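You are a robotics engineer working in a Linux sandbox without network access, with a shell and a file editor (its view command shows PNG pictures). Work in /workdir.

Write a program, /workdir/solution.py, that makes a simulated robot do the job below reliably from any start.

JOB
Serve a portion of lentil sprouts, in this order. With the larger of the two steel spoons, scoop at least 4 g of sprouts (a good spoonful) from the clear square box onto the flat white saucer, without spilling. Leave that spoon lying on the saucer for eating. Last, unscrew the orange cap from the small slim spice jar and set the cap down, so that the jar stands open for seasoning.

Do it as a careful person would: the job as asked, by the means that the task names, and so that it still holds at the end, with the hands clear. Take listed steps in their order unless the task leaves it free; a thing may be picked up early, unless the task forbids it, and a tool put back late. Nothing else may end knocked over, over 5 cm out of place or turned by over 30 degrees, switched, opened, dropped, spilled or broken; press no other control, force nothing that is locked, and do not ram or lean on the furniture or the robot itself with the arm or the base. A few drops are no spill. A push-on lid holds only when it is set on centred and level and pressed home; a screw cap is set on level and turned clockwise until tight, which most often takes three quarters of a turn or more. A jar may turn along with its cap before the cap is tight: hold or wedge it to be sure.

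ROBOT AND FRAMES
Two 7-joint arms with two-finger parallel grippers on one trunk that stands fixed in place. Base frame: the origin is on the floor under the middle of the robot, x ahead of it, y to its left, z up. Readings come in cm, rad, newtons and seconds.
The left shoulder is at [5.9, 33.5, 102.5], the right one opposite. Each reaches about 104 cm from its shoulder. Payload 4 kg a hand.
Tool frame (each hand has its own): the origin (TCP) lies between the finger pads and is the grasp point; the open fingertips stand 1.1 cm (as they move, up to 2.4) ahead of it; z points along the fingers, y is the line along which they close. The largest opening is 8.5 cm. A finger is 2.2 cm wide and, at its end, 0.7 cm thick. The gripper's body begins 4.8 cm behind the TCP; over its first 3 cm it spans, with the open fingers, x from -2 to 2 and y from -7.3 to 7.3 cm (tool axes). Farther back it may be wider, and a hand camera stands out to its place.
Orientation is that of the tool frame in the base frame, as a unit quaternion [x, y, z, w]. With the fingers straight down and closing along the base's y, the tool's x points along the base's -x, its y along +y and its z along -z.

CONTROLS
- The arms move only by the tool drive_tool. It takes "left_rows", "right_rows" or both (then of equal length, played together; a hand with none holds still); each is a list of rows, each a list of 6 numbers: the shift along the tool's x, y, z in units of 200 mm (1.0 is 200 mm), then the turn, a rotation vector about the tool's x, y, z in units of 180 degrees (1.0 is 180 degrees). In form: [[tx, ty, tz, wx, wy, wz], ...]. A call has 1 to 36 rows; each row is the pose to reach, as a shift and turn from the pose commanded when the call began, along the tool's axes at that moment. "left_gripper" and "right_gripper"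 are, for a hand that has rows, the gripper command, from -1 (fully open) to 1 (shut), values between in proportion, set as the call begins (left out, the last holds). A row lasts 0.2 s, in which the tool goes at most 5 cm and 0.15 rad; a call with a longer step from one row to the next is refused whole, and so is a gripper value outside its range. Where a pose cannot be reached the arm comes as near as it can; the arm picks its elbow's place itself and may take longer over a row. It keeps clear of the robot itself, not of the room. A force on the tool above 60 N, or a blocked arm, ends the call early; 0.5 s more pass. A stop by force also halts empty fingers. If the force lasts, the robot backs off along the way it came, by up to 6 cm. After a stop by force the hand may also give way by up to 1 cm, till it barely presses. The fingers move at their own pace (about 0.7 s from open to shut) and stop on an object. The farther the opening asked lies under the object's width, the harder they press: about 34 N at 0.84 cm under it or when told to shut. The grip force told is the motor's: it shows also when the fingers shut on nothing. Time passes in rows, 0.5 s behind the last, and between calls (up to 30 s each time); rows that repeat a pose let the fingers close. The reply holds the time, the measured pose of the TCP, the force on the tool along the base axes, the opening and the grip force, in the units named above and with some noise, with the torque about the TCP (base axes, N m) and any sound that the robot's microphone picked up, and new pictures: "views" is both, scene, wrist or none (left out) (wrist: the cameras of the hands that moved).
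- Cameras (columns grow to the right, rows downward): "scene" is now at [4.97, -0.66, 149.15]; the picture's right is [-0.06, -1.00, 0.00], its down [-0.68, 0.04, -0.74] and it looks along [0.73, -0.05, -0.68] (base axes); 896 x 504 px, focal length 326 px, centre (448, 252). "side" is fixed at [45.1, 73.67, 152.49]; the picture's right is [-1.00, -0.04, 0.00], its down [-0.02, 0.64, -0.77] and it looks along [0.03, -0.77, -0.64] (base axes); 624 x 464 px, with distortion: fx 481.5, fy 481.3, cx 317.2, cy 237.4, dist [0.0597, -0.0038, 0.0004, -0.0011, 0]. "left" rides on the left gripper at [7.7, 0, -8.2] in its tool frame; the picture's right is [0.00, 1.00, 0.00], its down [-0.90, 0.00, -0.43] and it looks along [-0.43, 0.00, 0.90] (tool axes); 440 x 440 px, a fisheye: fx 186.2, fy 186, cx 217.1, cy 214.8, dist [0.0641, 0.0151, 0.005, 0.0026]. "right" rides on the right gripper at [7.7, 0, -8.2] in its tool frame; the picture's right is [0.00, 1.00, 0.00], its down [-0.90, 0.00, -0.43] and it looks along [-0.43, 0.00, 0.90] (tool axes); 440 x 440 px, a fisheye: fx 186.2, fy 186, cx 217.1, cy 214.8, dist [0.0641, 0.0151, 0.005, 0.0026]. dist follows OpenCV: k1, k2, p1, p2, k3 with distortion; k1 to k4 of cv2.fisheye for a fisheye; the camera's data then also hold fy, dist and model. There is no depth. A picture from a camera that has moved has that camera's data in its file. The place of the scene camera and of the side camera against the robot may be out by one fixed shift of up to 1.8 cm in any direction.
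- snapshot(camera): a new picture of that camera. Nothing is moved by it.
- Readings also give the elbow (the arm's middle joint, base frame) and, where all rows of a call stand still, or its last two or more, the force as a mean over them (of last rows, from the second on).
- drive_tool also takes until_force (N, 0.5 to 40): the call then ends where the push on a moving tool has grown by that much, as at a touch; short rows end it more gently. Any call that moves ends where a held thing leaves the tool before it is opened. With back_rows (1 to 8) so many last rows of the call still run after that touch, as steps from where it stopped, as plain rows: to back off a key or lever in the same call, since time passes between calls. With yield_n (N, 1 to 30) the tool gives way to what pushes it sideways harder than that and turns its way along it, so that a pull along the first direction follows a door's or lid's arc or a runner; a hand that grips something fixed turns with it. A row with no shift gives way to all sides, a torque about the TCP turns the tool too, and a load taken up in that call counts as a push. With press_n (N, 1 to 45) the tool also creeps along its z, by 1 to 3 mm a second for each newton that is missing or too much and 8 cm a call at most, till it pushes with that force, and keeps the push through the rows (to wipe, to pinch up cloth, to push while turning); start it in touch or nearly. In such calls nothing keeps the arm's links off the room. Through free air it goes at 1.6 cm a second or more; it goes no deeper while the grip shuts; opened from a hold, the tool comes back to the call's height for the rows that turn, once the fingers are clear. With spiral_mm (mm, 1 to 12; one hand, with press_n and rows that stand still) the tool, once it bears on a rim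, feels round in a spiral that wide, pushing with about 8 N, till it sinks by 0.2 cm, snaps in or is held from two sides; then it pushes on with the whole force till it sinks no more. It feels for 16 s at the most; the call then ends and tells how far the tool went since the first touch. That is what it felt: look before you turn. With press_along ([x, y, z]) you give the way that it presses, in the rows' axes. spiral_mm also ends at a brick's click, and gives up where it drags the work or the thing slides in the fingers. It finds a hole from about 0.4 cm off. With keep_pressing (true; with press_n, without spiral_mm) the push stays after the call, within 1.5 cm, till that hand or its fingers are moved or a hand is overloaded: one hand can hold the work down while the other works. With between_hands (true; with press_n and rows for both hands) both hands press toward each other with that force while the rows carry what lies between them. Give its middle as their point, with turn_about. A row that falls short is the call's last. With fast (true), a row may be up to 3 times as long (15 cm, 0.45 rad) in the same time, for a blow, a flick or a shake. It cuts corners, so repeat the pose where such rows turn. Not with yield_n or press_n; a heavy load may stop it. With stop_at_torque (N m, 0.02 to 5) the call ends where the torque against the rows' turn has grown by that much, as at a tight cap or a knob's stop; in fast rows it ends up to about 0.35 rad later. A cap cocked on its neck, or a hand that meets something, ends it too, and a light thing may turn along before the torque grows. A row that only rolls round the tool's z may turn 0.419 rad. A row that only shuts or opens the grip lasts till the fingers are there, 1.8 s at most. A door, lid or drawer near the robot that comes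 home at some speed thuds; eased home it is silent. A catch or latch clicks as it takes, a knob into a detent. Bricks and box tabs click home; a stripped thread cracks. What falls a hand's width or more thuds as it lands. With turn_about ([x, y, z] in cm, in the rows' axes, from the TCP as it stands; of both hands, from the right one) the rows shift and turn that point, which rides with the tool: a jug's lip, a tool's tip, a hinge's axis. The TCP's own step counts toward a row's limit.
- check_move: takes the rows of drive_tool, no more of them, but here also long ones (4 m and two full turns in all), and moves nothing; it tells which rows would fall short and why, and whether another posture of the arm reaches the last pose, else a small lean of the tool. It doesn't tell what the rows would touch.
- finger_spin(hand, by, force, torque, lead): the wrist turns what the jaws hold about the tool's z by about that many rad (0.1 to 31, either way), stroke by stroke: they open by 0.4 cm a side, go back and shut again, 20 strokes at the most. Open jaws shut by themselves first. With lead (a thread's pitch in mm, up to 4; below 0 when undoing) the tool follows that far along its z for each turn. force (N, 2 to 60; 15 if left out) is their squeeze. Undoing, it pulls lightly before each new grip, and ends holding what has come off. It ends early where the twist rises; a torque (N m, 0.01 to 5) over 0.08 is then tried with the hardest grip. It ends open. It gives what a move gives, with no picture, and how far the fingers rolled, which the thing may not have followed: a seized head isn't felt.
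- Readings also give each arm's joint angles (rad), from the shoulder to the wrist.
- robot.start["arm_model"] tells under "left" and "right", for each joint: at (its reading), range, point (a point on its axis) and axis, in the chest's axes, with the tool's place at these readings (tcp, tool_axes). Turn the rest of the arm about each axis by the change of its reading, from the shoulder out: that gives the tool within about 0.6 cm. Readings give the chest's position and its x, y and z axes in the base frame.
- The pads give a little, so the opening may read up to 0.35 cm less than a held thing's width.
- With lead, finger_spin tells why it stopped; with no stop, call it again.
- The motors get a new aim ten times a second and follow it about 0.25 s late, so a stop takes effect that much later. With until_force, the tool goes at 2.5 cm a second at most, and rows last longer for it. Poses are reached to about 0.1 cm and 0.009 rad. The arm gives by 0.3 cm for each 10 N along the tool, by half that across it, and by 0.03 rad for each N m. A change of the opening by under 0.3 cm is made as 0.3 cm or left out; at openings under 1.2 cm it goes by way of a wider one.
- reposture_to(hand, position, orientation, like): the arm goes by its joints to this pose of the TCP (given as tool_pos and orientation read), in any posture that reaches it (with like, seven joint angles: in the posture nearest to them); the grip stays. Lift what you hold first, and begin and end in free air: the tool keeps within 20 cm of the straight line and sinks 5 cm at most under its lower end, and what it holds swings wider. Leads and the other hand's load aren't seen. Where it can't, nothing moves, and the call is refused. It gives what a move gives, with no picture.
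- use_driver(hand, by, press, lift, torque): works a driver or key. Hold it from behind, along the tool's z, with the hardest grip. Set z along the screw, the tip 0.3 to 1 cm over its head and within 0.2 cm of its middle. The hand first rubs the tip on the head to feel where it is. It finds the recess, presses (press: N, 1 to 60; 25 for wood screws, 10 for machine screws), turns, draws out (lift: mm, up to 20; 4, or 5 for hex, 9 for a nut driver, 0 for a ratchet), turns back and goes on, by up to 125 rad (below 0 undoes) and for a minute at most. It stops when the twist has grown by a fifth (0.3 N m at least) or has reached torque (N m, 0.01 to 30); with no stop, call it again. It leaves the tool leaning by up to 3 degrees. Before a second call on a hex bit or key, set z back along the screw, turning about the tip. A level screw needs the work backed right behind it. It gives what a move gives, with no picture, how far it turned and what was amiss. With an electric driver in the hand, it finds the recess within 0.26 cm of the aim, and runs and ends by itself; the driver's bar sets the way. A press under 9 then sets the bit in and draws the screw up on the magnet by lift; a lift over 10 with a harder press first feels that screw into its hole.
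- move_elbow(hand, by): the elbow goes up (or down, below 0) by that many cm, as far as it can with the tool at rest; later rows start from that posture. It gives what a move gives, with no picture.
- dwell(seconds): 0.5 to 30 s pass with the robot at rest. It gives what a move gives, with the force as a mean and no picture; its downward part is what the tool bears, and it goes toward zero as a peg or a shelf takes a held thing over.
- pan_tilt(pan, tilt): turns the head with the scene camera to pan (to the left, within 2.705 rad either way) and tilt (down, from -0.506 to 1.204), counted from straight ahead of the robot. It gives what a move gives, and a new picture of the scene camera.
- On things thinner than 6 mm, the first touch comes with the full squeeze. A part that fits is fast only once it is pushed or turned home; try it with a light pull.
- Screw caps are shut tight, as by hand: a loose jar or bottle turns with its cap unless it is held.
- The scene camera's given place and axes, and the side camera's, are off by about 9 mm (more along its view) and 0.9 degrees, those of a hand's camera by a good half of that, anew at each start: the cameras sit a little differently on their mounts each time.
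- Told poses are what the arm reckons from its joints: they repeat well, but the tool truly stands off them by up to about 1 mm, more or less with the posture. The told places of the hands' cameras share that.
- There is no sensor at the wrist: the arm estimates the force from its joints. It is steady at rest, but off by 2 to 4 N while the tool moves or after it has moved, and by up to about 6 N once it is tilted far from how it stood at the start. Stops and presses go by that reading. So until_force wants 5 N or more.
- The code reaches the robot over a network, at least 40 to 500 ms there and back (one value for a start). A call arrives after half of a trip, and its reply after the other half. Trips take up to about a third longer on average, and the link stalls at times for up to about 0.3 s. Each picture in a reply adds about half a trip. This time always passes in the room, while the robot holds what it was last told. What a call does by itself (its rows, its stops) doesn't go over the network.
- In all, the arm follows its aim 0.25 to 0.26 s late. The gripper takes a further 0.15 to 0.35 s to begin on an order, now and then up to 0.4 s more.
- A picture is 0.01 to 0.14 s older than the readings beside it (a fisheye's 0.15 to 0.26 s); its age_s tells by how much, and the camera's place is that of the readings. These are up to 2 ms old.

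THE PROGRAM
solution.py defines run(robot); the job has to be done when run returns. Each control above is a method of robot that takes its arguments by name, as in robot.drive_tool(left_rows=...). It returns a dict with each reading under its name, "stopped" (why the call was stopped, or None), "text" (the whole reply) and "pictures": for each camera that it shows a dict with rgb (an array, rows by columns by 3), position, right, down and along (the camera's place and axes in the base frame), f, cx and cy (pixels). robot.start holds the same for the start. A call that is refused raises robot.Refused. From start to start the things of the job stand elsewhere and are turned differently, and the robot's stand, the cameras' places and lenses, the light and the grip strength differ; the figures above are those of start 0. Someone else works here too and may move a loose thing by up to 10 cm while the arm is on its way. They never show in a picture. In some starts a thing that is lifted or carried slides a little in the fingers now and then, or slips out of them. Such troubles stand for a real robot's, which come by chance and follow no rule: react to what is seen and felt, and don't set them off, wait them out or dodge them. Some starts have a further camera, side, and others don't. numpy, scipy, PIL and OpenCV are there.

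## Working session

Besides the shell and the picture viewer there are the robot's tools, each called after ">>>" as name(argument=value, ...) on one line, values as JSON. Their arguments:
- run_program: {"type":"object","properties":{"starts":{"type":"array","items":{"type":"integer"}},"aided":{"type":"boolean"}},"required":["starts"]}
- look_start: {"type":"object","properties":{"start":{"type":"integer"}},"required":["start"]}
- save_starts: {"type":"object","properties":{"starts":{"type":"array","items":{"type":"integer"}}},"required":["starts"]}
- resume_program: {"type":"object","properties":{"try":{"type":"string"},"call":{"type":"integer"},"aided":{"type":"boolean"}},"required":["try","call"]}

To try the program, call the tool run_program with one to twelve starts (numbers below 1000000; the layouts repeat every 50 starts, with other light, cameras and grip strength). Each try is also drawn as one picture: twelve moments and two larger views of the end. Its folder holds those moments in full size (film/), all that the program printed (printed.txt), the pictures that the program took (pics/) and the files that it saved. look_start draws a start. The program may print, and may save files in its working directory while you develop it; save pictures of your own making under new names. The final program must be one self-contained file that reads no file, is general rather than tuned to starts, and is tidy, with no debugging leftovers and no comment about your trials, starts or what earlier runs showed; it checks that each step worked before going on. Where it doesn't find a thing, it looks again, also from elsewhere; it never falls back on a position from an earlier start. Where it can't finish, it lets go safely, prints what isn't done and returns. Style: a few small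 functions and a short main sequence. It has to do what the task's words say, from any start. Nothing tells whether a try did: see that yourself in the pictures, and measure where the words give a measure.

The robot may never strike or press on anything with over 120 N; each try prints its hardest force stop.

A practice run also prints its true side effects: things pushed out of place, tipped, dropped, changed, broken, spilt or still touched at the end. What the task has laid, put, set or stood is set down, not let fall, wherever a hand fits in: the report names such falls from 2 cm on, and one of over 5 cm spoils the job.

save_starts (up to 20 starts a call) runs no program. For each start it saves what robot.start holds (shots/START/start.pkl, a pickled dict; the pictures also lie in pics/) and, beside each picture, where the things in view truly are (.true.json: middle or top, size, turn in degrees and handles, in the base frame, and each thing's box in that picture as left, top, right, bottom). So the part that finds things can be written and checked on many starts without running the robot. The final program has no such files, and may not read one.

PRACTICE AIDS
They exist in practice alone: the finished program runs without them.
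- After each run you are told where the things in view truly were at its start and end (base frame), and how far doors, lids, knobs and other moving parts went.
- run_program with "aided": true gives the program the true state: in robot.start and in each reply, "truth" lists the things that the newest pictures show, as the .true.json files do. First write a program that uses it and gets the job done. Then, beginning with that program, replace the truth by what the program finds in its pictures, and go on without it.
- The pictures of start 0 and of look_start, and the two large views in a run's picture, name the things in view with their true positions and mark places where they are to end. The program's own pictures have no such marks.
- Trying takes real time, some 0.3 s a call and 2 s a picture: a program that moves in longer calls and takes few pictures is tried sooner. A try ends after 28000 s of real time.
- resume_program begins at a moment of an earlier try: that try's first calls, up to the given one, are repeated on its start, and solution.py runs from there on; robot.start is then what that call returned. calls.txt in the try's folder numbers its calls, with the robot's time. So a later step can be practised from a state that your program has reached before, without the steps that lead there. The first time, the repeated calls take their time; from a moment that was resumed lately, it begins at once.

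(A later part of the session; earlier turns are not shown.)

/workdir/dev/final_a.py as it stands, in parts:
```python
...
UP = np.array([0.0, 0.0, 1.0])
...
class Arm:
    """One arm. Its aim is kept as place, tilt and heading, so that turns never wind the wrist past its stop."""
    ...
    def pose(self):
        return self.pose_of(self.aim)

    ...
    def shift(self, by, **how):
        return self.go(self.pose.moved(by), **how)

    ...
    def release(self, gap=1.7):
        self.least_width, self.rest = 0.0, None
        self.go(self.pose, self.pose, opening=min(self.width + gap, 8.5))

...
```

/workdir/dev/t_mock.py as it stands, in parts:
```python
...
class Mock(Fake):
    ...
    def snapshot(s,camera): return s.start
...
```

View /tmp/m1.png

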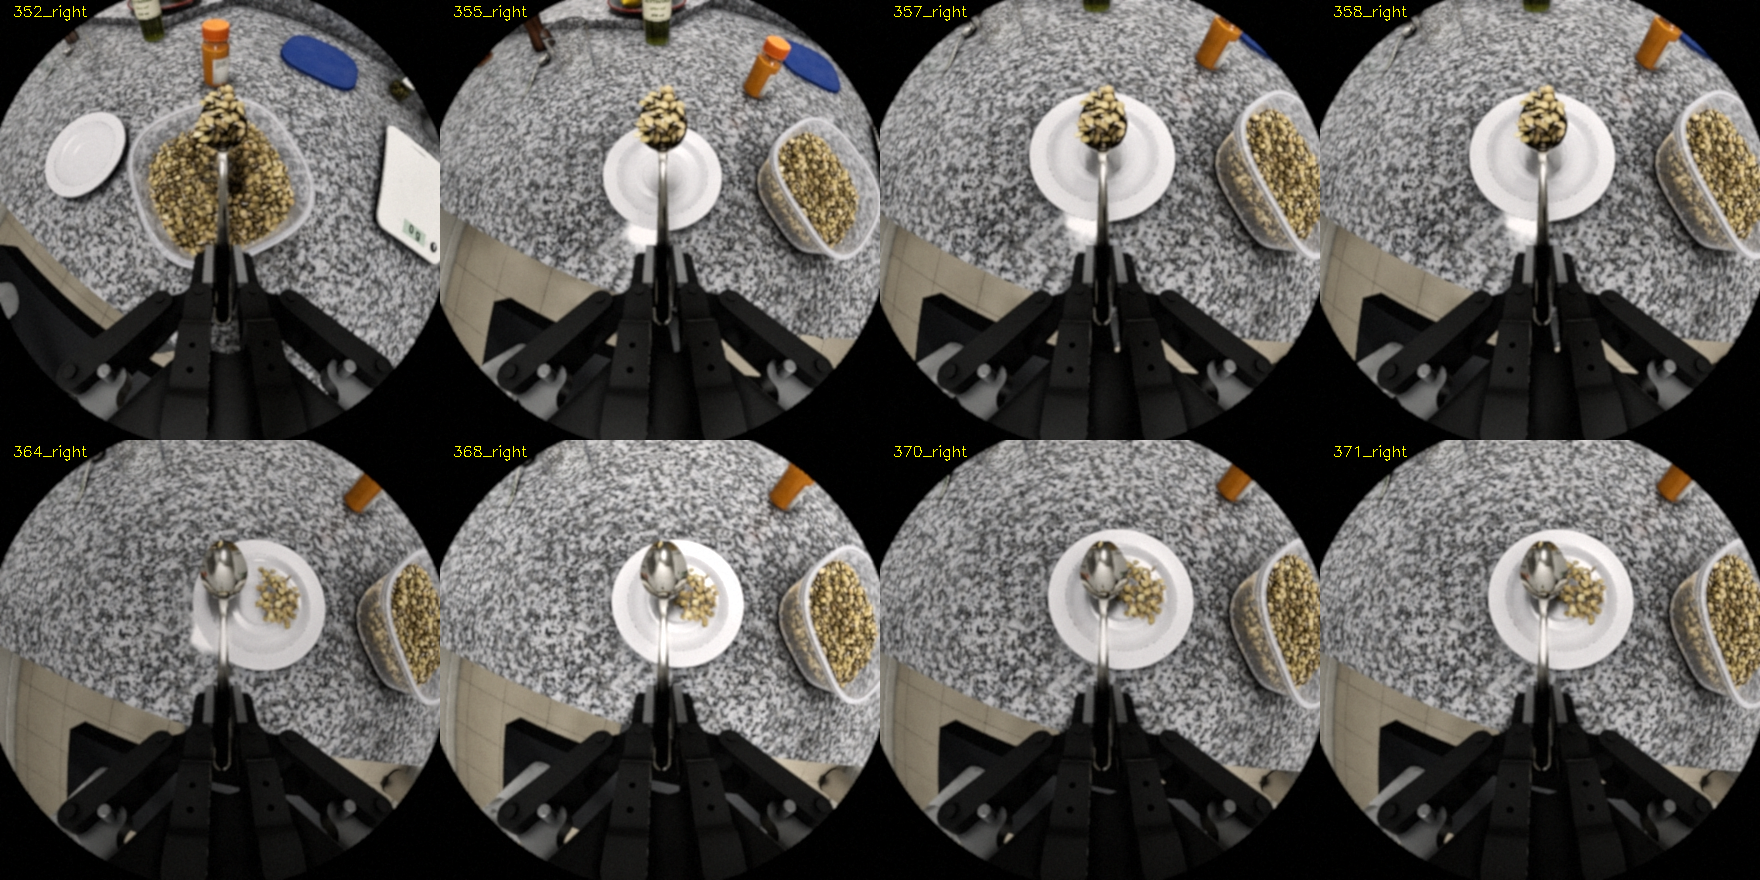

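View /workdir/runs/043_start45/film.png

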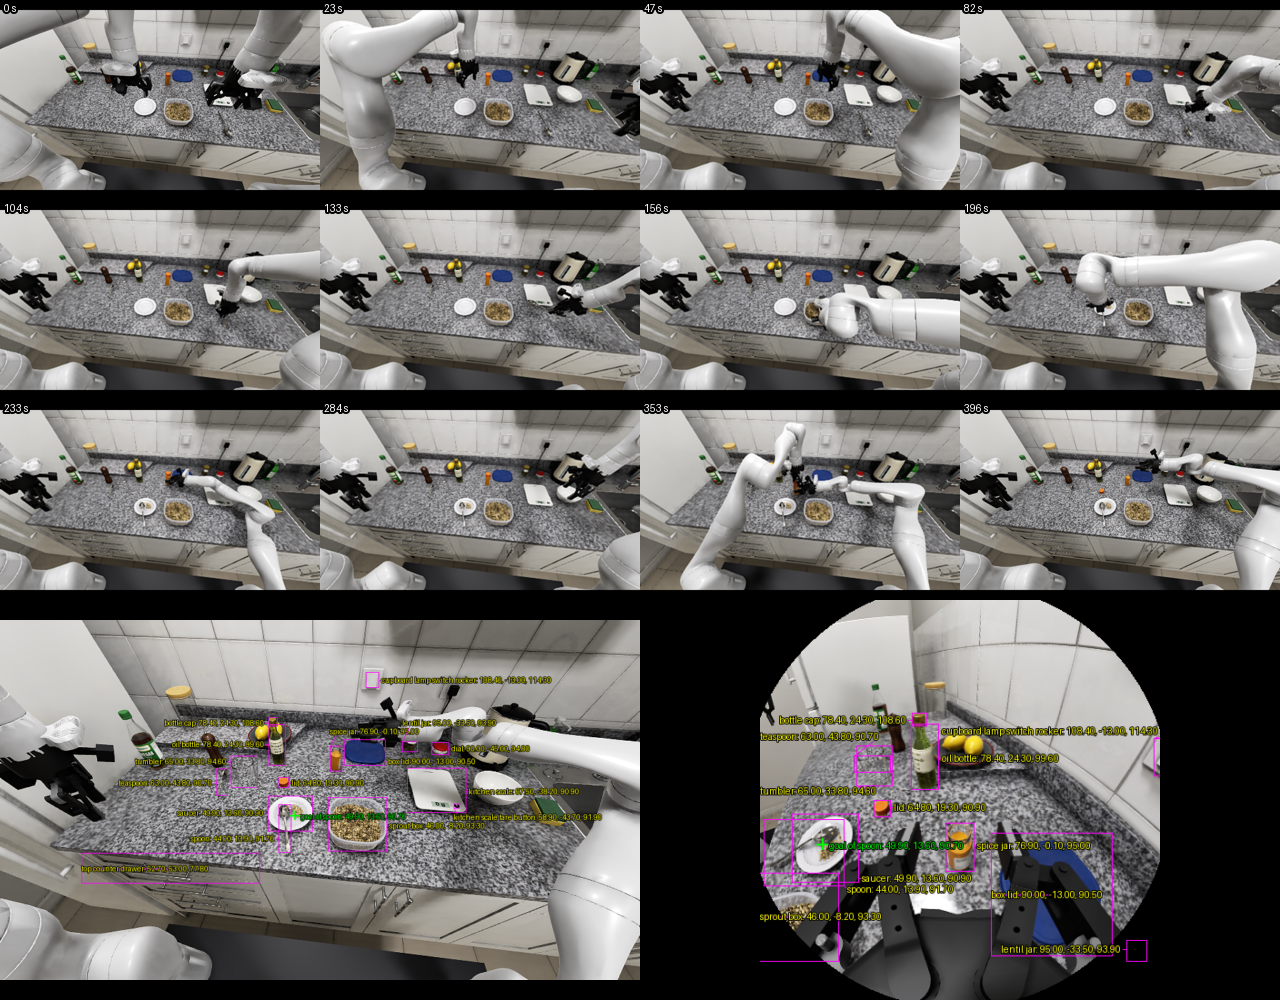

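```bash
cd /workdir; cat dev/wrap.py; cat dev/build.sh; sed -n 1,8p runs/041_start283/log.txt | cut -c1-400; sed -n '280,320p' runs/043_start46/calls.txt | awk '{printf "%s:%s:%s ", $1,$2,substr($4,1,4)} END{print ""}'; python3 - <<'E'
import cv2,numpy as np
a=[cv2.resize(cv2.imread(f'runs/043_start46/pics/{n}_right.png')[60:330,110:380],None,fx=2.5,fy=2.5,interpolation=cv2.INTER_CUBIC) for n in (371,378)]
cv2.imwrite('/tmp/m1.png',np.hstack(a))
E
```

```text
# ---- dev logging
import traceback, pickle
_run, _fit, _calibrate = run, fit, calibrate
LOG = open('log.txt', 'w'); TRUTH = {}; NOW = [0, 0]
def log(*a): print(f'{NOW[0]:3d} {NOW[1]:5.1f}', *a, file=LOG, flush=True)
np.set_printoptions(precision=2, suppress=True, linewidth=170)
class Proxy:
    def __init__(s, robot): s.r = robot; s.start = robot.start; s.Refused = robot.Refused; s.note(robot.start)
    def note(s, r):
        for t in r.get('truth', []):
            old = TRUTH.get(t['name'])
            if old and t['name'] not in ('spoon', 'lid', 'spice jar', 'lemon') and np.linalg.norm(np.subtract(old['centre'], t['centre'])) > 0.25: log('MOVED', t['name'], old['centre'], t['centre'], t.get('yaw'))
            TRUTH[t['name']] = t
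    def __getattr__(s, name):
        f = getattr(s.r, name)
        def call(**k):
            try: r = f(**k)
            except s.Refused as e: log('REFUSED', name, str(e)[:80]); raise
            if name != 'check_move': NOW[0] += 1
            NOW[1] = r.get('time', NOW[1]); s.note(r)
            if name == 'drive_tool':
                side = 'left' if 'left_rows' in k else 'right'
                log('  go', side[0], len(k[side + '_rows']), np.array(r[side + '_tool_pos']), 'w', r[side + '_grip_width'], 'F', np.array(r[side + '_wrist_force']).round(0), 'Tz', r[side + '_torque'][2], 'q', np.array(r[side + '_joint angles'])[4:], 'el', round(r[side + '_elbow'][2]), r['stopped'] or '', 'REACH' * ('reach' in r['text']))
                if r['stopped'] and 'until_force' not in k: log('TEXT', r['text'][:300].replace('\n', ' | '))
            if name == 'reposture_to': log('REPOSTURE', k['hand'], np.array(r[k['hand'] + '_joint angles']), r['stopped'])
            if name == 'check_move' and 'fall short' in r['text']: log('  check', r['text'][:110].replace('\n', ' '))
            return r
        return call
def error(shape, pose):
    t = TRUTH.get({'spice jar': 'lid'}.get(shape.name, shape.name))
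    if not t or not pose: return str(pose and pose.place)
    c = pose.carry(np.array({'spoon': [-6.5, 0, .9], 'spice jar': [0, 0, 9.4], 'saucer': [0, 0, .9], 'sprout box': [0, 0, 3.3]}[shape.name]))
    return f"true {t['centre']} y{t['yaw']} t{t['tilt']} err {c - t['centre']}" + (f" {np.degrees(wrap(pose.heading - deg(t['yaw']))):.0f}deg" if shape is SPOON else '')
RATED = []
def fit(view, shape, guess, freedom=None):
    pose, rated = _fit(view, shape, guess, freedom); RATED.append(rated)
    if freedom: log('INHAND', shape.name, error(shape, pose), f'r{rated:.2f}', 'shift', pose.place - guess.place)
    return pose, rated
def calibrate(p, m):
    mount, n = _calibrate(p, m); log('CAL', mount[:3], np.degrees(mount[3:]), n); return mount, n
def traced(owner, name, after):
    f = owner[name] if isinstance(owner, dict) else getattr(owner, name)
    def g(*a, **k):
        RATED.clear(); out = f(*a, **k); after(out, *a); return out
    if isinstance(owner, dict): owner[name] = g
    else: setattr(owner, name, g)
G = globals()
def held(arm):
    t = TRUTH.get('spoon')
    return f"| held {arm.pose.inverse().carry(np.array(t['centre']))} t{t['tilt']}" if t and arm.rest else ''
traced(Kitchen, 'look', lambda out, k, arm, shape: log('LOOK', shape.name, f'off {out:.1f}', error(shape, k.where[shape]), f'r{max(RATED):.2f} n{len(RATED)}', held(arm)))
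traced(Arm, 'confirm', lambda out, arm, what, *a: log('CONFIRM', what))
traced(Arm, 'view', lambda out, arm: log('  VIEW', arm.side))
traced(Kitchen, 'search', lambda out, k, shape: log('SEARCH', shape.name, error(shape, out)))
def surveyed(out, k, *a):
    for shape, pose in k.where.items(): log('SURVEY', shape.name, error(shape, pose))
    pickle.dump(dict(where={s.name: tuple(p) for s, p in k.where.items()}, bare=k.bare, left=k.left.mount, right=k.right.mount), open('survey.pkl', 'wb'))
traced(Kitchen, 'survey', surveyed)
traced(G, 'covered', lambda out, k, left, by: log('GRAMS', 'steel' if left > 0 else 'sprouts', 'area', round(out, 1), TRUTH.get('spoon', {}).get('centre'), TRUTH.get('spoon', {}).get('yaw')))
traced(G, 'seen_spoon', lambda out, arm, lean: log('SEEN', 'x', 'w', arm.width, 'dip', round(np.degrees(np.arcsin(out.axes[0, 2]) - lean)), 'pitch', round(-np.degrees(np.arcsin((arm.pose @ out.inverse()).axes[2, 0]))), error(SPOON, arm.pose @ out.inverse())))
traced(G, 'plan_spoon_grasp', lambda out, k: log('PLAN spoon', out[1][0].place, out[1][0].axes[:, 2], out[1][1] and (out[1][1].place, round(np.degrees(out[1][1].heading)))))
traced(G, 'plan_drag', lambda out, k: log('PLAN drag', out[1][0].place, out[1][0].axes[:, 2], round(np.degrees(out[1][0].heading)), out[1][1]))
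traced(G, 'press_handle', lambda out, *a: log('PRESSED'))
traced(G, 'bowl_is_full', lambda out, *a: log('FULL', out, TRUTH.get('spoon', {}).get('tilt')))
traced(G, 'plan_bowl_path', lambda out, k, shape, *a: log('PLAN', shape.name, round(np.degrees(out[0].heading)), 'lean', round(np.degrees(np.arcsin(out[1].axes[2, 0])))))
traced(G, 'plan_jar_grasp', lambda out, k: log('PLAN jar', round(np.degrees(out[0][0].heading)), 'room', round(k.room((k.where[JAR] @ out[0][-1]).carry(hand_points(JAR_OPENING)), JAR), 1)))
traced(G, 'cap_place', lambda out, k, g, way, gr: log('PLAN cap', out.place, round(np.degrees(out.heading)), 'work', way[0].place[:2], round(np.degrees((way[0] @ g).heading)), 'h', jar_way(k, g, way[0], way[-1], gr)[0], 'mid', way[6].place[:2]))
traced(G, 'cap_is_down', lambda out, k: log('CAPDOWN', out))
def _peek(arm, tag):
    if arm.side == 'right' and arm.aim[1] > 0 and arm.width < 3: arm.view(); t = TRUTH.get('spoon', {}); log(tag, t.get('centre'), t.get('yaw'), t.get('tilt'))
_release = Arm.release
def _rel(self, *a): _peek(self, 'PRE'); _release(self, *a); _peek(self, 'POST')
Arm.release = _rel
_init = Trouble.__init__
def _tr(self, *a): log('TROUBLE', *a); _init(self, *a)
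Trouble.__init__ = _tr
def run(robot):
    try: _run(Proxy(robot))
    except Exception: log(traceback.format_exc()); print(traceback.format_exc()[-300:])
    log('END', {n: (t['centre'], t['yaw'], t['tilt']) for n, t in TRUTH.items() if n in ('spoon', 'saucer', 'lid', 'spice jar', 'sprout box')})
#!/bin/bash
cd /workdir; cat src/[a-z]_*.py > solution.py; [ "$1" = dev ] && cat dev/wrap.py >> solution.py; python3 -c "import ast;ast.parse(open('solution.py').read())"; wc -l solution.py
  1   4.3   go l 18 [ 30.02  50.06 114.05] w 8.53 F [ 1. -1. -1.] Tz 0.07 q [0.   1.58 1.52] el 145  
  2   8.7   go r 17 [ 29.92 -50.07 114.03] w 8.53 F [0. 0. 0.] Tz -0.05 q [0.02 1.59 1.5 ] el 145  
  3  11.2   go l 7 [ 50.06  42.   111.06] w 8.53 F [ 1.  0. -1.] Tz 0.25 q [-0.27  1.59  1.79] el 142  
  5  12.6   VIEW left
  6  17.2   go l 15 [ 39.03  24.05 110.98] w 8.53 F [ 1.  0. -1.] Tz 0.12 q [ 0.04  1.06 -0.29] el 144  
  8  18.7   VIEW left
  9  22.8   go l 12 [ 51.98  10.01 110.92] w 8.53 F [-0. -0. -0.] Tz -0.02 q [ 0.24  1.67 -1.62] el 139  
 11  24.2   VIEW left
280:642.7:dwel 281:644.7:driv 282:645.9:dwel 283:646.0:snap 284:649.8:driv 285:650.9:dwel 286:651.0:snap 287:654.3:driv 288:655.5:dwel 289:655.6:snap 290:658.8:driv 291:659.9:dwel 292:660.1:snap 293:664.5:chec 294:667.2:driv 295:669.4:driv 296:671.3:driv 297:672.9:driv 298:673.1:chec 299:674.5:driv 300:674.7:snap 301:676.5:driv 302:676.7:snap 303:678.0:driv 304:678.2:snap 305:680.1:driv 306:682.1:driv 307:684.0:driv 308:685.8:driv 309:687.7:driv 310:689.5:driv 311:691.4:driv 312:693.2:driv 313:693.4:snap 314:693.6:chec 315:697.3:driv 316:697.4:snap 317:699.0:driv 318:699.1:snap 319:699.4:snap 320:699.6:chec 
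```

View /tmp/m1.png

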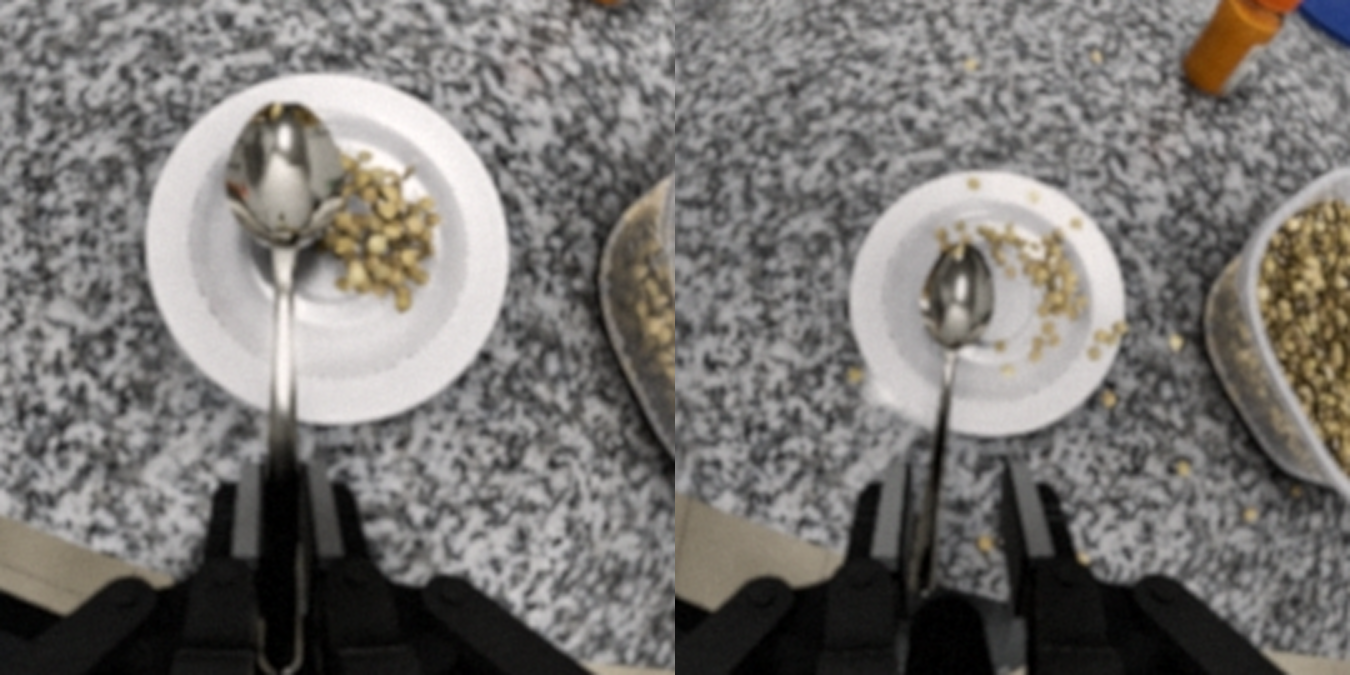

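```bash
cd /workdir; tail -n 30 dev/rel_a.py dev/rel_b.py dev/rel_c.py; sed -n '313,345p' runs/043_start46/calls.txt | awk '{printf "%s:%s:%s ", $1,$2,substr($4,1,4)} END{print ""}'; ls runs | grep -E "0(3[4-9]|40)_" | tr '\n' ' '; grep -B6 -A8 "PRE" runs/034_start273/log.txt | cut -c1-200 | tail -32
```

```text
==> dev/rel_a.py <==

def _run(robot):
    arm = Arm(robot, 'right')
    def peek(tag):
        robot.snapshot(camera='right'); t = TRUTH.get('spoon', {}); print(tag, round(NOW[1], 1), t['centre'], t['yaw'], t['tilt'], t['foot_top_z'], arm.width)
    peek('pre')
    r = robot.dwell(seconds=3); peek('dwelt'); print(r['right_wrist_force'], r['right_grasp_force'])
    r = robot.drive_tool(right_rows=[[0, 0, -0.0001, 0, 0, 0]], right_gripper=1 - 2 * 2.48 / 8.5); arm.read(r)
    for _ in range(8): peek('post')
    print(r['text'])

==> dev/rel_b.py <==

def _run(robot):
    arm = Arm(robot, 'right'); rng = np.random.default_rng(1)
    def spoon():
        robot.snapshot(camera='right'); t = TRUTH['spoon']
        return Pose(np.array(t['handles'][0]), turned(deg(t['yaw']))), t
    s0, t = spoon(); grasp = s0.inverse() @ arm.pose
    for name, n, ahead, left, up in PLAN:
        jumps = []
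        for k in range(n):
            goal = s0.moved(s0.axes @ (np.array([ahead, left, up]) + rng.uniform(-1, 1, 3) * [.1, .1, .03]))
            tool = goal @ grasp
            arm.go(arm.pose.moved(1.2 * UP), tool.moved(1.2 * UP), tool, step=0.4)
            arm.release(1.4)
            s, t = spoon(); d = goal.inverse().carry(s.place); e = goal.inverse().carry(s.carry(np.array([9., 0, 0]))) - [9, 0, 0]; jumps.append(np.hypot(*e[:2]))
            log('REL', name, k, d, round(np.degrees(wrap(s.heading - goal.heading))), t['tilt'], 'JUMP' * int(jumps[-1] > 0.9))
            if np.hypot(*d[:2]) > 0.25: arm.go(arm.pose.moved(2.5 * UP), (s @ grasp).moved(2.5 * UP), s @ grasp, step=0.8)
            elif d[2] < -0.08: arm.go(s @ grasp)
            arm.grip(0.65, 1.5)
        print(name, np.round(jumps, 1).tolist())
Arm.release = _release

==> dev/rel_c.py <==

def _run(robot):
    arm = Arm(robot, 'right'); rng = np.random.default_rng(SEED)
    def spoon():
        robot.snapshot(camera='right'); t = TRUTH['spoon']
        return Pose(np.array(t['handles'][0]), turned(deg(t['yaw']))), t
    s0, t = spoon(); grasp = s0.inverse() @ arm.pose; rows = []
    for k in range(N):
        c = np.array(TRUTH['saucer']['centre'])
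        a, ahead, left, up = rng.uniform(*TURN), rng.uniform(*AHEAD), rng.uniform(*LEFT), rng.uniform(-0.1, 0.2)
        h = s0.heading + deg(a); axes = turned(h)
        goal = Pose(at(c, s0.place[2] - TOP + up + 0.13 * (ahead - 1.7)) + axes @ [ahead - 9.15, left, 0], axes); tool = goal @ grasp
        try:
            arm.go(arm.pose.moved(1.2 * UP), tool.moved(1.2 * UP), tool, step=0.4)
            arm.release(1.4)
            s, t = spoon(); d = goal.inverse().carry(s.place); e = goal.inverse().carry(s.carry(np.array([9., 0, 0]))) - [9, 0, 0]
            rows.append((a, ahead, left, up, *e, t['tilt'])); log('REL', k, np.array(rows[-1]))
        except Trouble: arm.release(1.4); s, t = spoon(); d = np.ones(3)
        for _ in range(4):
            try:
                if np.hypot(*d[:2]) > 0.3: arm.go(arm.pose.moved(2.5 * UP), (s @ grasp).moved(2.5 * UP), s @ grasp, step=0.8, opening=2.6)
                else: arm.go(s @ grasp)
                arm.grip(0.65, 1.5); break
            except Trouble: arm.least_width = 0; arm.go(arm.pose, arm.pose, opening=2.6); s, t = spoon(); s = s.moved(-0.1 * UP); d = np.ones(3)
        else: break
    print(len(rows), 'releases')
Arm.release = _release
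313:693.4:snap 314:693.6:chec 315:697.3:driv 316:697.4:snap 317:699.0:driv 318:699.1:snap 319:699.4:snap 320:699.6:chec 321:703.7:driv 322:709.1:driv 323:713.6:driv 324:713.7:snap 325:715.1:driv 326:715.2:chec 327:716.7:driv 328:716.8:snap 329:718.2:driv 330:718.3:snap 331:718.6:snap 332:718.8:chec 333:720.3:driv 334:722.3:driv 335:724.0:driv 336:725.8:driv 337:727.1:driv 338:727.2:snap 339:728.4:driv 340:728.5:chec 341:733.2:driv 342:733.4:snap 343:735.1:driv 344:735.2:snap 345:736.8:driv 
034_start231 034_start232 034_start233 034_start234 034_start235 034_start236 034_start237 034_start238 034_start239 034_start273 034_start278 034_start323 035_start273 036_start273 037_start273 038_start273 039_start273 040_start273 --
 45 103.6 LOOK spoon off 0.2 true [63.8, -17.6, 90.9] y16.0 t4 err [ 0.13 -0.01  0.  ] -0deg r0.70 n1 
 46 105.6   go r 5 [ 59.65 -18.82  95.11] w 2.69 F [-0. -0.  2.] Tz 0.25 q [ 0.13  0.41 -0.09] el 141  
 47 105.6   VIEW right
 47 105.6 LOOK spoon off 0.4 true [63.8, -17.6, 90.9] y16.0 t4 err [-0.   -0.17  0.  ] 1deg r0.90 n1 
 48 107.0   go r 3 [ 59.52 -19.15  95.1 ] w 0.0 F [-0. -0.  2.] Tz 0.2 q [ 0.11  0.41 -0.04] el 141  
 49 109.2   go r 8 [ 59.57 -19.13  93.29] w 0.0 F [-1. -0.  6.] Tz 0.13 q [ 0.12  0.35 -0.05] el 141  
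 49 109.2 PRESSED
 50 110.2   go r 2 [ 59.58 -19.11  94.61] w 0.0 F [ 1. -1. -0.] Tz 0.16 q [ 0.11  0.4  -0.04] el 141  
 51 111.8   go r 3 [ 59.58 -19.1   94.61] w 2.81 F [ 1. -1. -1.] Tz 0.16 q [ 0.11  0.4  -0.04] el 141  
 52 113.2   go r 4 [ 59.52 -19.11  92.59] w 2.81 F [-1.  1.  1.] Tz 0.14 q [ 0.12  0.34 -0.05] el 141  
 53 115.0   go r 3 [ 59.53 -19.12  92.64] w 1.08 F [-1.  0.  2.] Tz 0.09 q [ 0.13  0.34 -0.05] el 141  
 54 116.8   go r 6 [ 59.58 -19.09 101.61] w 1.08 F [-0. -1.  0.] Tz 0.07 q [ 0.07  0.61 -0.01] el 143  
 54 116.8 PLAN sprout box 39 lean -13
 55 120.1   go r 13 [ 42.11  -4.03 104.46] w 1.08 F [ 1. -2. -0.] Tz 0.21 q [ 0.09  0.91 -0.07] el 144  
 56 120.1   VIEW right
--
 84 161.8   VIEW right
 84 161.8 SEEN x w 1.08 dip 0 pitch 3 true [48.3, 21.8, 96.2] y19.0 t4 err [-0.03  0.04  0.1 ] 0deg
 84 161.8 PLAN saucer 19 lean 25
 85 163.7   go r 4 [44.23 20.47 95.74] w 1.08 F [ 0. -3.  1.] Tz 0.33 q [ 0.38  0.9  -0.95] el 135  
 86 165.7   go r 7 [44.24 20.51 93.92] w 1.08 F [-0. -1.  1.] Tz 0.23 q [ 0.39  0.85 -0.97] el 135  
 87 165.7   VIEW right
 87 165.7 PRE [48.4, 22.0, 91.9] 19.0 4
 88 167.4   go r 3 [44.24 20.51 93.93] w 2.44 F [-0. -1.  1.] Tz 0.23 q [ 0.39  0.85 -0.97] el 135  
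 89 167.4   VIEW right
 89 167.4 POST [45.9, 21.4, 91.5] 38.0 7
 90 169.4   go r 6 [44.22 20.5  98.01] w 2.44 F [-0. -2. -0.] Tz 0.18 q [ 0.37  0.95 -0.93] el 136  
 91 170.6   go r 3 [ 44.28  20.53 103.91] w 2.44 F [-1. -1.  1.] Tz 0.24 q [ 0.35  1.11 -0.87] el 137  
 92 170.6   VIEW right
 92 170.6 GRAMS steel area 13.0 [45.7, 21.5, 91.5] 29.0
 93 171.8   go r 2 [ 44.25  20.52 105.88] w 2.44 F [ 0. -2.  1.] Tz 0.3 q [ 0.34  1.16 -0.84] el 137  
```

```bash
cd /workdir; cat src/a_head.py; sed -n 1,140p src/c_find.py
```

```text
"""Serve lentil sprouts on the saucer, leave the spoon there and open the spice jar.

Lengths are in cm, angles in rad, places in the robot's base frame.
"""
import itertools
from collections import namedtuple

import cv2
import numpy as np
from scipy.ndimage import distance_transform_edt, map_coordinates
from scipy.optimize import least_squares
from scipy.spatial import KDTree
from scipy.spatial.transform import Rotation

TOP = 90.0                                   # height of the counter
WORK_MIDDLE, WORK_REACH = (60, 0), (32, 58)  # the part of it that is searched
CELL = 0.2                                   # and the size of a cell in its maps
BOX_RIM = 6.7                                # height of the sprout box
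UP = np.array([0.0, 0.0, 1.0])
deg = np.radians


class Trouble(Exception):
    """A step has not worked."""


class Pose(namedtuple('Pose', 'place axes')):
    """A frame: its origin, and its axes as columns."""

    def moved(self, by):
        return Pose(self.place + by, self.axes)

    def __matmul__(self, inner):
        return Pose(self.place + self.axes @ inner.place, self.axes @ inner.axes)

    def inverse(self):
        return Pose(-self.axes.T @ self.place, self.axes.T)

    def carry(self, points):
        return self.place + points @ self.axes.T

    @property
    def heading(self):
        return np.arctan2(self.axes[1, 0], self.axes[0, 0])


def unit(heading):
    return np.array([np.cos(heading), np.sin(heading), 0.0])


def at(place, height):
    """The point that lies `height` over the counter at `place`."""
    return np.array([place[0], place[1], TOP + height])


def apart(a, b):
    return np.hypot(a[0] - b[0], a[1] - b[1])


def wrap(angle):
    return (angle + np.pi) % (2 * np.pi) - np.pi


def turned(heading, pitch=0.0, roll=0.0):
    """Axes of a thing that points along heading, nose down by pitch, right side down by roll."""
    return Rotation.from_euler('ZYX', [heading, pitch, roll]).as_matrix()


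def hand(heading, lean=0.0):
    """Tool axes with the camera on the side of heading and the fingers leaning that way from straight down."""
    return turned(heading, -lean, np.pi)


def ring(radius, count=48):
    return radius * np.array([unit(a) for a in np.arange(count) * 2 * np.pi / count])


# ---------------------------------------------------------------- finding things

def handle_height(along):
    return np.interp(along, [-16, -9.2, -4.5], [0.3, 0.9, 1.6])


def spoon_outline(eye):
    """Edge points and outward normals of the large spoon; its origin lies under the middle of the bowl."""
    around = ring(1.0, 28)[np.r_[11:-1:-1, 27:16:-1]]
    along = np.linspace(-15.2, -4.0, 12)
    half = np.interp(along, [-16, -11.5, -6.5], [0.6, 0.55, 0.35])
    left, outward = np.c_[along, half, handle_height(along)], around * [1.95, 2.95, 0]
    end, bowl = [[-15.95, 0, 0.3]], around * [2.95, 1.95, 0] + 1.3 * UP
    outward /= np.linalg.norm(outward, axis=1, keepdims=True)
    return (np.vstack([end, left, bowl, left[::-1] * [1, -1, 1], end]),
            np.vstack([[-1, 0, 0], [[0, 1, 0]] * 12, outward, [[0, -1, 0]] * 12, [-1, 0, 0]]))


def drum_outline(radius, low, high):
    """The outline of an upright cylinder as an eye sees it."""
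    def outline(eye):
        normals = ring(1.0)
        return radius * normals + np.where(normals @ eye > radius, low, high)[:, None] * UP, normals
    return outline


def surround(image):
    """The median of the pixels around each."""
    return cv2.medianBlur(np.clip(100 * image + 50.5, 0, 255).astype(np.uint8), 21).astype(np.float32) / 100 - 0.5


def steel(view):
    """Steel mirrors the warm tint of the room, or glints white in narrow streaks; a broad glare is none of it."""
    bright = view.light / np.maximum(surround(view.light), 0.8)
    white = np.clip((surround(view.warm) - view.warm) / 0.05 - 0.5, 0, 1.5) * np.clip((bright - 1) / 0.2, 0, 1)
    glint = np.clip((bright - 1.4) / 0.25, 0, 1.5) + white
    broad = cv2.morphologyEx(view.light, cv2.MORPH_OPEN, cv2.getStructuringElement(cv2.MORPH_ELLIPSE, (17, 17)))
    return np.minimum(np.maximum(view.warm / 0.1, -0.5) + glint, 1.2) * (cv2.dilate(broad, np.ones((9, 9))) < 1.45)


def sprouts(view):
    return np.clip((view.warm - 0.08) / 0.2, 0, 1)


def steel_on_sprouts(views):
    return [steel(view) - 1.7 * np.clip((view.warm - 0.2) / 0.1, 0, 1) for view in views]


def china(view):
    return np.clip((view.pale - 1) / 0.4, 0, 1)


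def steel_on_china(view):
    """The spoon, full or empty, against the saucer."""
    return np.clip(view.warm / 0.1, -0.5, 1) - china(view)


def orange(view):
    """Strong on the cap's top and on the spice, strongest on the cap's ribbed side."""
    hue = np.minimum(view.red, view.warm - view.red / 2)
    return np.clip((hue - 0.05) / 0.25, 0, 1) + np.clip((hue - 0.5) / 0.6, 0, 0.5)


# How a thing looks: its outline, the tint in which it stands out, the height of its outline, how far
# to each side of the edge the tint is compared at first and at last, its headings, the least rating.
Shape = namedtuple('Shape', 'name outline tint height gap fine_gap headings need')
SPOON = Shape('spoon', spoon_outline, steel, 1.0, 0.55, 0.25, tuple(deg(range(0, 360, 5))), 0.4)
BOX = Shape('sprout box', drum_outline(8.3, 2.0, 3.0), sprouts, 2.5, 1.8, 0.9, (0.0,), 0.4)
SAUCER = Shape('saucer', drum_outline(7.5, 1.8, 1.8), china, 1.8, 1.0, 0.3, (0.0,), 0.4)
JAR = Shape('spice jar', drum_outline(1.95, 8.5, 10.3), orange, 9.4, 0.7, 0.15, (0.0,), 0.35)


def contrast(view, tint, points, normals, gap):
    """By how much the tint is stronger just inside each edge point than just outside it."""
    return view.sample(tint, points - gap * normals) - view.sample(tint, points + gap * normals)


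def rating(contrasts):
    """How well an outline is borne out, judged by its weaker stretches."""
    if np.isnan(contrasts).mean() > 0.45:
        return 0.0
    stretches = [np.nanmean(part) for part in np.array_split(contrasts, 8) if not np.isnan(part).all()]
    return float(np.mean(sorted(stretches)[:5]))


def fit(view, shape, guess, freedom=None):
    """The pose near a guess that suits the picture best, and its rating.

    `freedom` bounds the search: three shifts and three turns in the thing's own axes.
    """
    if freedom is None:
        freedom = [1.2 * shape.gap, 1.2 * shape.gap, 0, 0, 0, 0.1 * (len(shape.headings) > 1)]
    tint, pose = shape.tint(view), guess
    points, normals = shape.outline(guess.inverse().carry(view.place))
    pivot = points.mean(0)
    steps = np.array(list(itertools.product(*[np.linspace(-s, s, 5) if s else [0] for s in freedom])))
    for k in range(6):
        shifts, turns = steps[:, :3] / 2 ** k, Rotation.from_rotvec(steps[:, 3:] / 2 ** k).as_matrix()
        places, axes = pose.carry(shifts + pivot - turns @ pivot), pose.axes @ turns
        turning = axes.transpose(0, 2, 1)
        gap = max(shape.gap / 1.5 ** k, shape.fine_gap)
        best = np.nansum(contrast(view, tint, places[:, None] + points @ turning, normals @ turning, gap), 1).argmax()
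        pose = Pose(places[best], axes[best])
    gap = (shape.gap + shape.fine_gap) / 2
    return pose, rating(contrast(view, tint, pose.carry(points), normals @ pose.axes.T, gap))


def likely_poses(view, shape, middle, reach, count=6):
    """Poses at which every quarter of the shape's outline roughly matches a top view of the picture."""
    step = shape.gap / 2
    points, normals = shape.outline(np.zeros(3))
    size = int(np.linalg.norm(points[:, :2], axis=1).max() / step) + 5
    places = grid(middle, np.add(reach, size * step), step, shape.height)
    top_view = cv2.GaussianBlur(np.nan_to_num(view.sample(shape.tint(view), places)), (0, 0), 0.7)
    matches = []
    for heading in shape.headings:
        quarters = []
        for part in np.array_split(np.arange(len(points)), 4):
            kernel = np.zeros((2 * size + 1, 2 * size + 1), np.float32)
            for sign in (1, -1):
                cells = np.rint((points - sign * shape.gap * normals)[part] @ turned(heading).T / step).astype(int)
                np.add.at(kernel, (cells[:, 0] + size, cells[:, 1] + size), sign / len(part))
            quarters.append(cv2.filter2D(top_view, -1, kernel)[size:-size, size:-size])
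        matches.append(np.sort(quarters, 0)[:3].mean(0))
    best, which, places = np.max(matches, 0), np.argmax(matches, 0), places[size:-size, size:-size]
    for _ in range(count):
        cell = np.unravel_index(best.argmax(), best.shape)
        yield Pose(at(places[cell], 0), turned(shape.headings[which[cell]]))
        best[np.linalg.norm(places - places[cell], axis=2) < 2.0] = -np.inf


def find(views, shape, middle, reach):
    """The pose of a thing on the counter within reach of a place that the views bear out best; or None."""
    by_view = [[fit(view, shape, guess) for guess in likely_poses(view, shape, middle, reach)] for view in views]

    def support(found):
        near = [[rated for pose, rated in fits if apart(pose.place, found[0].place) < 2] for fits in by_view]
        return found[1] ** 3 + sum(max(ratings, default=0) ** 3 for ratings in near)
    sound = [found for fits in by_view for found in fits if found[1] >= shape.need]
    return max(sound, key=support)[0] if sound else None
```

```bash
cd /workdir; for r in 035 036 037 038 039 040; do echo == $r; cut -c1-400 runs/${r}_start273/printed.txt | head -14; grep -E "^(PLAN|SEED|N|TURN|AHEAD|LEFT)" runs/${r}_start273/solution.py | cut -c1-300; done; grep REL runs/040_start273/log.txt | cut -c1-100 | awk 'NR<=70' | sed 's/^ *[0-9]* *[0-9.]* REL//' | paste - - 
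```

```text
== 035
pre 0 {'name': 'spoon', 'centre': [48.4, 22.0, 91.9], 'size': [18.9, 3.9, 1.8], 'yaw': 19.0, 'tilt': 4, 'foot_top_z': [90.4, 93.4], 'handles': [[45.9, 21.1, 92.0]]} [53.6, 21.6, 90.9]
post 167.4 {'name': 'spoon', 'centre': [45.8, 21.5, 91.5], 'size': [18.9, 3.9, 1.8], 'yaw': 38.0, 'tilt': 11, 'foot_top_z': [89.8, 93.3], 'handles': [[43.8, 19.8, 91.4]]} [53.6, 21.6, 90.9]
post 169.1 {'name': 'spoon', 'centre': [45.7, 21.5, 91.5], 'size': [18.9, 3.9, 1.8], 'yaw': 29.0, 'tilt': 1, 'foot_top_z': [90.5, 92.5], 'handles': [[43.4, 20.2, 91.4]]} [53.6, 21.6, 90.9]
== 036
pre 0 [48.4, 22.0, 91.9] 19.0 4 [90.4, 93.4] 1.08
dwelt 169.4 [48.4, 22.0, 91.9] 19.0 4 [90.4, 93.4] 1.08
[-0.4, -0.9, 0.8] 35.1
post 170.7 [48.4, 21.8, 91.8] 16.0 6 [90.1, 93.5] 2.44
post 170.7 [48.4, 21.8, 91.8] 16.0 6 [90.1, 93.5] 2.44
post 170.7 [48.4, 21.8, 91.8] 16.0 6 [90.1, 93.5] 2.44
post 170.7 [48.4, 21.8, 91.8] 16.0 6 [90.1, 93.5] 2.44
post 170.7 [48.4, 21.8, 91.8] 16.0 6 [90.1, 93.5] 2.44
post 170.7 [48.4, 21.8, 91.8] 16.0 6 [90.1, 93.5] 2.44
post 170.7 [48.4, 21.8, 91.8] 16.0 6 [90.1, 93.5] 2.44
post 170.7 [48.4, 21.8, 91.8] 16.0 6 [90.1, 93.5] 2.44
time: 170.7
left_tool_pos: [29.98, 49.97, 114.02]
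left_orientation: [0.9, -0.435, -0.001, -0.002]
== 037
[3.7, 0.1, 0.1, 0.0, 0.1, 0.1, 0.1, 0.1, 0.1, 0.1, 0.2, 0.1, 0.2, 0.2, 0.2, 0.1, 0.1, 0.2, 0.2, 0.2, 0.1, 0.3, 0.3, 0.0, 0.1, 0.1, 0.8, 1.9, 0.1, 0.2, 0.1, 0.1, 0.1, 0.1, 0.1, 0.1, 0.0, 0.1, 0.2, 0.1, 0.1, 0.1, 0.0, 0.1, 0.1, 0.1, 0.0, 0.1, 0.1, 0.1, 0.1, 0.0, 0.1, 0.0, 0.1, 0.0, 0.0, 0.1, 0.0, 0.0]
SEED, N, LEFT, UPS = 1, 60, (-0.1, 0.1), (-0.1, 0.15)
== 038
^^^^^^^^^^^^^^^^^^^^^^^^^
  File "solution.py", line 508, in go
    raise Trouble(f'the {self.side} hand was stopped: {stopped or "out of reach"}')
<run_path>.Trouble: the right hand was stopped: stopped in row 2 (right hand): the held thing left the tool; the commanded pose is now the measured one

PLAN = [('A',10,-1.3,.8,0.05),('B',10,0,.5,0.05),('C',10,-1.3,0,0),('D',12,0,0,0)]
== 039
B [0.1, 0.2, 0.1, 0.1, 0.1, 0.2, 0.0, 0.1, 0.1, 0.1, 0.1, 0.1, 0.0, 0.2]
A [0.1, 0.1, 0.0, 0.1, 0.2, 0.1, 0.2, 0.1, 0.1, 0.1]
C [0.1, 0.0, 0.1, 0.0, 0.0, 0.0, 0.1, 0.0]
D [0.2, 0.2, 0.1, 0.1, 0.1, 0.3, 0.2, 0.3, 0.4, 0.4]
PLAN = [('B',14,0,.7,0.08),('A',10,-.8,.8,-0.05),('C',8,-1.0,-.1,-0.1),('D',10,0,0,0)]
== 040
220 releases
SEED, N, TURN, AHEAD, LEFT = 1, 220, (-5, 20), (0, 2.1), (1.6, 2.9)
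 0 [ 7.8   2.    1.79  0.18  0.01  0.06 -0.22  5.  ]	 1 [ 2.8   0.89  2.68  0.02  0.05 -0.01 -0.02  4.  ]
 2 [ 8.74  0.06  2.58  0.06 -0.07  0.02 -0.15  3.  ]	 3 [ 3.24  1.66  1.99  0.04 -0.01 -0.04 -0.03  5.  ]
 4 [-1.65  0.85  1.86 -0.02 -0.02 -0.05  0.03  4.  ]	 5 [13.76  0.59  2.23  0.19 -0.16 -0.03 -0.25  4.  ]
 6 [19.04  1.52  2.3  -0.02  0.01  0.12  0.04  4.  ]	 7 [-0.98  2.04  2.27 -0.07 -0.06 -0.36  0.02  6.  ]
 8 [10.59  1.63  2.4   0.18 -0.02 -0.01 -0.27  5.  ]	 9 [-4.01  1.11  2.2  -0.08 -0.08  0.13  0.06  4.  ]
 10 [11.03  1.79  2.37 -0.02  0.02 -0.09  0.01  7.  ]	 11 [16.    1.07  2.26  0.13 -0.06  0.05 -0.14  5.  ]
 12 [-1.3   1.72  2.49  0.14 -0.07  0.06 -0.14  6.  ]	 13 [-0.21  1.68  1.85 -0.08  0.04 -0.03  0.08  6.  ]
 14 [16.38  1.81  2.74  0.04 -0.13 -0.19 -0.06  5.  ]	 15 [ 1.85  0.01  2.44  0.12 -0.01 -0.   -0.2   4.  ]
 16 [15.89  0.59  1.88  0.09 -0.03  0.14 -0.15  4.  ]	 17 [15.13  2.02  1.8   0.04  0.01 -0.01 -0.09  6.  ]
 18 [17.37  0.89  2.37 -0.09  0.04  0.06  0.1   5.  ]	 19 [11.84  1.93  2.67  0.17 -0.25 -0.1  -0.2   6.  ]
 20 [11.51  0.52  2.6  -0.04 -0.06  0.05 -0.01  5.  ]	 21 [15.78  0.13  2.67 -0.05 -0.   -0.03  0.05  5.  ]
 22 [ 4.38  0.67  2.5  -0.05  0.02 -0.21 -0.02  4.  ]	 23 [ 4.91  0.01  1.94  0.03 -0.09  0.13 -0.11  3.  ]
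 24 [-2.35  1.33  2.09  0.12 -0.03 -0.01 -0.17  5.  ]	 25 [11.35  0.91  2.73  0.09 -0.05 -0.13 -0.09  5.  ]
 26 [15.26  0.72  2.31 -0.04  0.08 -0.05  0.07  4.  ]	 27 [19.9   0.51  1.93 -0.08  0.04  0.01  0.03  4.  ]
 28 [ 1.45  1.6   2.51 -0.06  0.04  0.06  0.07  7.  ]	 29 [ 4.41  0.88  2.46  0.04 -0.06  0.04 -0.03  5.  ]
 30 [ 9.66  1.76  2.54  0.01 -0.04 -0.18 -0.02  7.  ]	 31 [ 6.21  0.77  1.74 -0.04  0.02  0.11  0.06  4.  ]
 32 [ 2.1   0.66  2.01  0.07  0.03 -0.05 -0.04  5.  ]	 33 [19.29  1.63  2.63  0.13 -0.04 -0.15 -0.12  5.  ]
 34 [ 9.92  1.93  2.5   0.05 -0.11 -0.19 -0.08  6.  ]	 35 [-3.07  1.03  1.88 -0.06  0.    0.09  0.05  5.  ]
 36 [ 7.65  1.65  1.98  0.13 -0.05 -0.04 -0.12  5.  ]	 37 [ 8.14  0.31  2.85  0.02  0.01 -0.15 -0.04  3.  ]
 38 [ 2.38  1.78  1.76  0.12 -0.01  0.05 -0.13  5.  ]	 39 [-0.3   0.82  1.9   0.15 -0.01  0.02 -0.14  4.  ]
 40 [ 4.75  2.05  2.41  0.11 -0.18 -0.2  -0.15  5.  ]	 41 [ 8.04  0.65  2.11  0.18  0.02  0.12 -0.25  4.  ]
 42 [ 0.03  2.08  2.59  0.01 -0.21 -0.39 -0.06  6.  ]	 43 [11.04  0.8   2.1   0.05 -0.04  0.13 -0.03  4.  ]
 44 [-4.58  1.04  2.86 -0.01 -0.04 -0.11  0.    4.  ]	 45 [13.71  0.93  1.87  0.17  0.    0.16 -0.17  4.  ]
 46 [-4.58  0.64  2.9  -0.02 -0.05 -0.14 -0.04  4.  ]	 47 [16.23  1.27  2.65  0.09 -0.04  0.13 -0.13  6.  ]
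 48 [ 4.07  1.6   1.63  0.03 -0.07 -0.14 -0.02  5.  ]	 49 [ 4.3   1.    1.77 -0.03  0.08  0.08  0.02  4.  ]
 50 [ 9.05  0.81  2.63  0.08 -0.14 -0.05 -0.17  4.  ]	 51 [16.53  1.54  2.38 -0.01  0.06  0.02  0.03  5.  ]
 52 [14.57  0.53  1.7   0.19 -0.01 -0.14 -0.14  4.  ]	 53 [ 8.5   1.63  2.29  0.08  0.05  0.1  -0.07  5.  ]
 54 [-4.15  0.39  2.48  0.07 -0.01 -0.02 -0.1   4.  ]	 55 [-1.04  2.    1.8   0.05 -0.07 -0.08 -0.09  5.  ]
 56 [-1.4   1.51  1.96 -0.06  0.06 -0.01  0.08  5.  ]	 57 [-3.85  0.37  1.85  0.06 -0.04  0.15 -0.09  4.  ]
 58 [ 6.28  2.01  2.84  0.14 -0.31 -0.46 -0.28  5.  ]	 59 [11.79  1.77  2.82 -0.09 -0.18 -0.19 -0.02  6.  ]
 60 [-2.05  0.76  1.72  0.08  0.03  0.16 -0.06  5.  ]	 61 [ 1.51  0.56  1.97 -0.07  0.03 -0.13  0.02  5.  ]
 62 [13.52  1.37  2.39 -0.09  0.02  0.03  0.03  4.  ]	 63 [ 5.74  1.44  1.8   0.02 -0.04  0.05 -0.08  5.  ]
 64 [-4.5   0.17  1.88  0.02 -0.03  0.11 -0.03  4.  ]	 65 [ 6.58  1.86  2.01 -0.09 -0.08  0.03  0.07  5.  ]
 66 [15.66  0.13  1.72  0.19  0.01 -0.09 -0.18  3.  ]	 67 [13.83  0.71  1.77  0.02  0.04 -0.01  0.01  4.  ]
 68 [ 3.48  1.84  2.14 -0.08 -0.15  0.05  0.06  5.  ]	 69 [18.17  1.31  1.75 -0.07 -0.03 -0.08  0.02  4.  ]
```

```bash
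cd /workdir; cp solution.py dev/final_a.py; cat > dev/rel_d.py <<'E'

def _run(robot):
    arm = Arm(robot, 'right')
    def peek(tag):
        r = robot.snapshot(camera='right'); t = TRUTH.get('spoon', {}); s = TRUTH.get('saucer', {}); print(tag, t.get('centre'), t.get('yaw'), t.get('tilt'), t.get('foot_top_z'), t.get('handles'), arm.width, '|', s.get('centre'), s.get('tilt'), s.get('yaw'))
    st = robot.start; print(st['right_tool_pos'], st['right_wrist_force'], st['right_torque'], st['stopped'], st['right_grasp_force'], arm.pose.axes[:, 2], np.degrees(arm.pose.heading))
    peek('pre')
    arm.release(1.4); peek('post')
    arm.shift(4 * UP, step=1.0, exact=False); peek('up')
Arm.release = _release
E
dev/build.sh dev; cat dev/rel_d.py >> solution.py
```

```text
1297 solution.py
```

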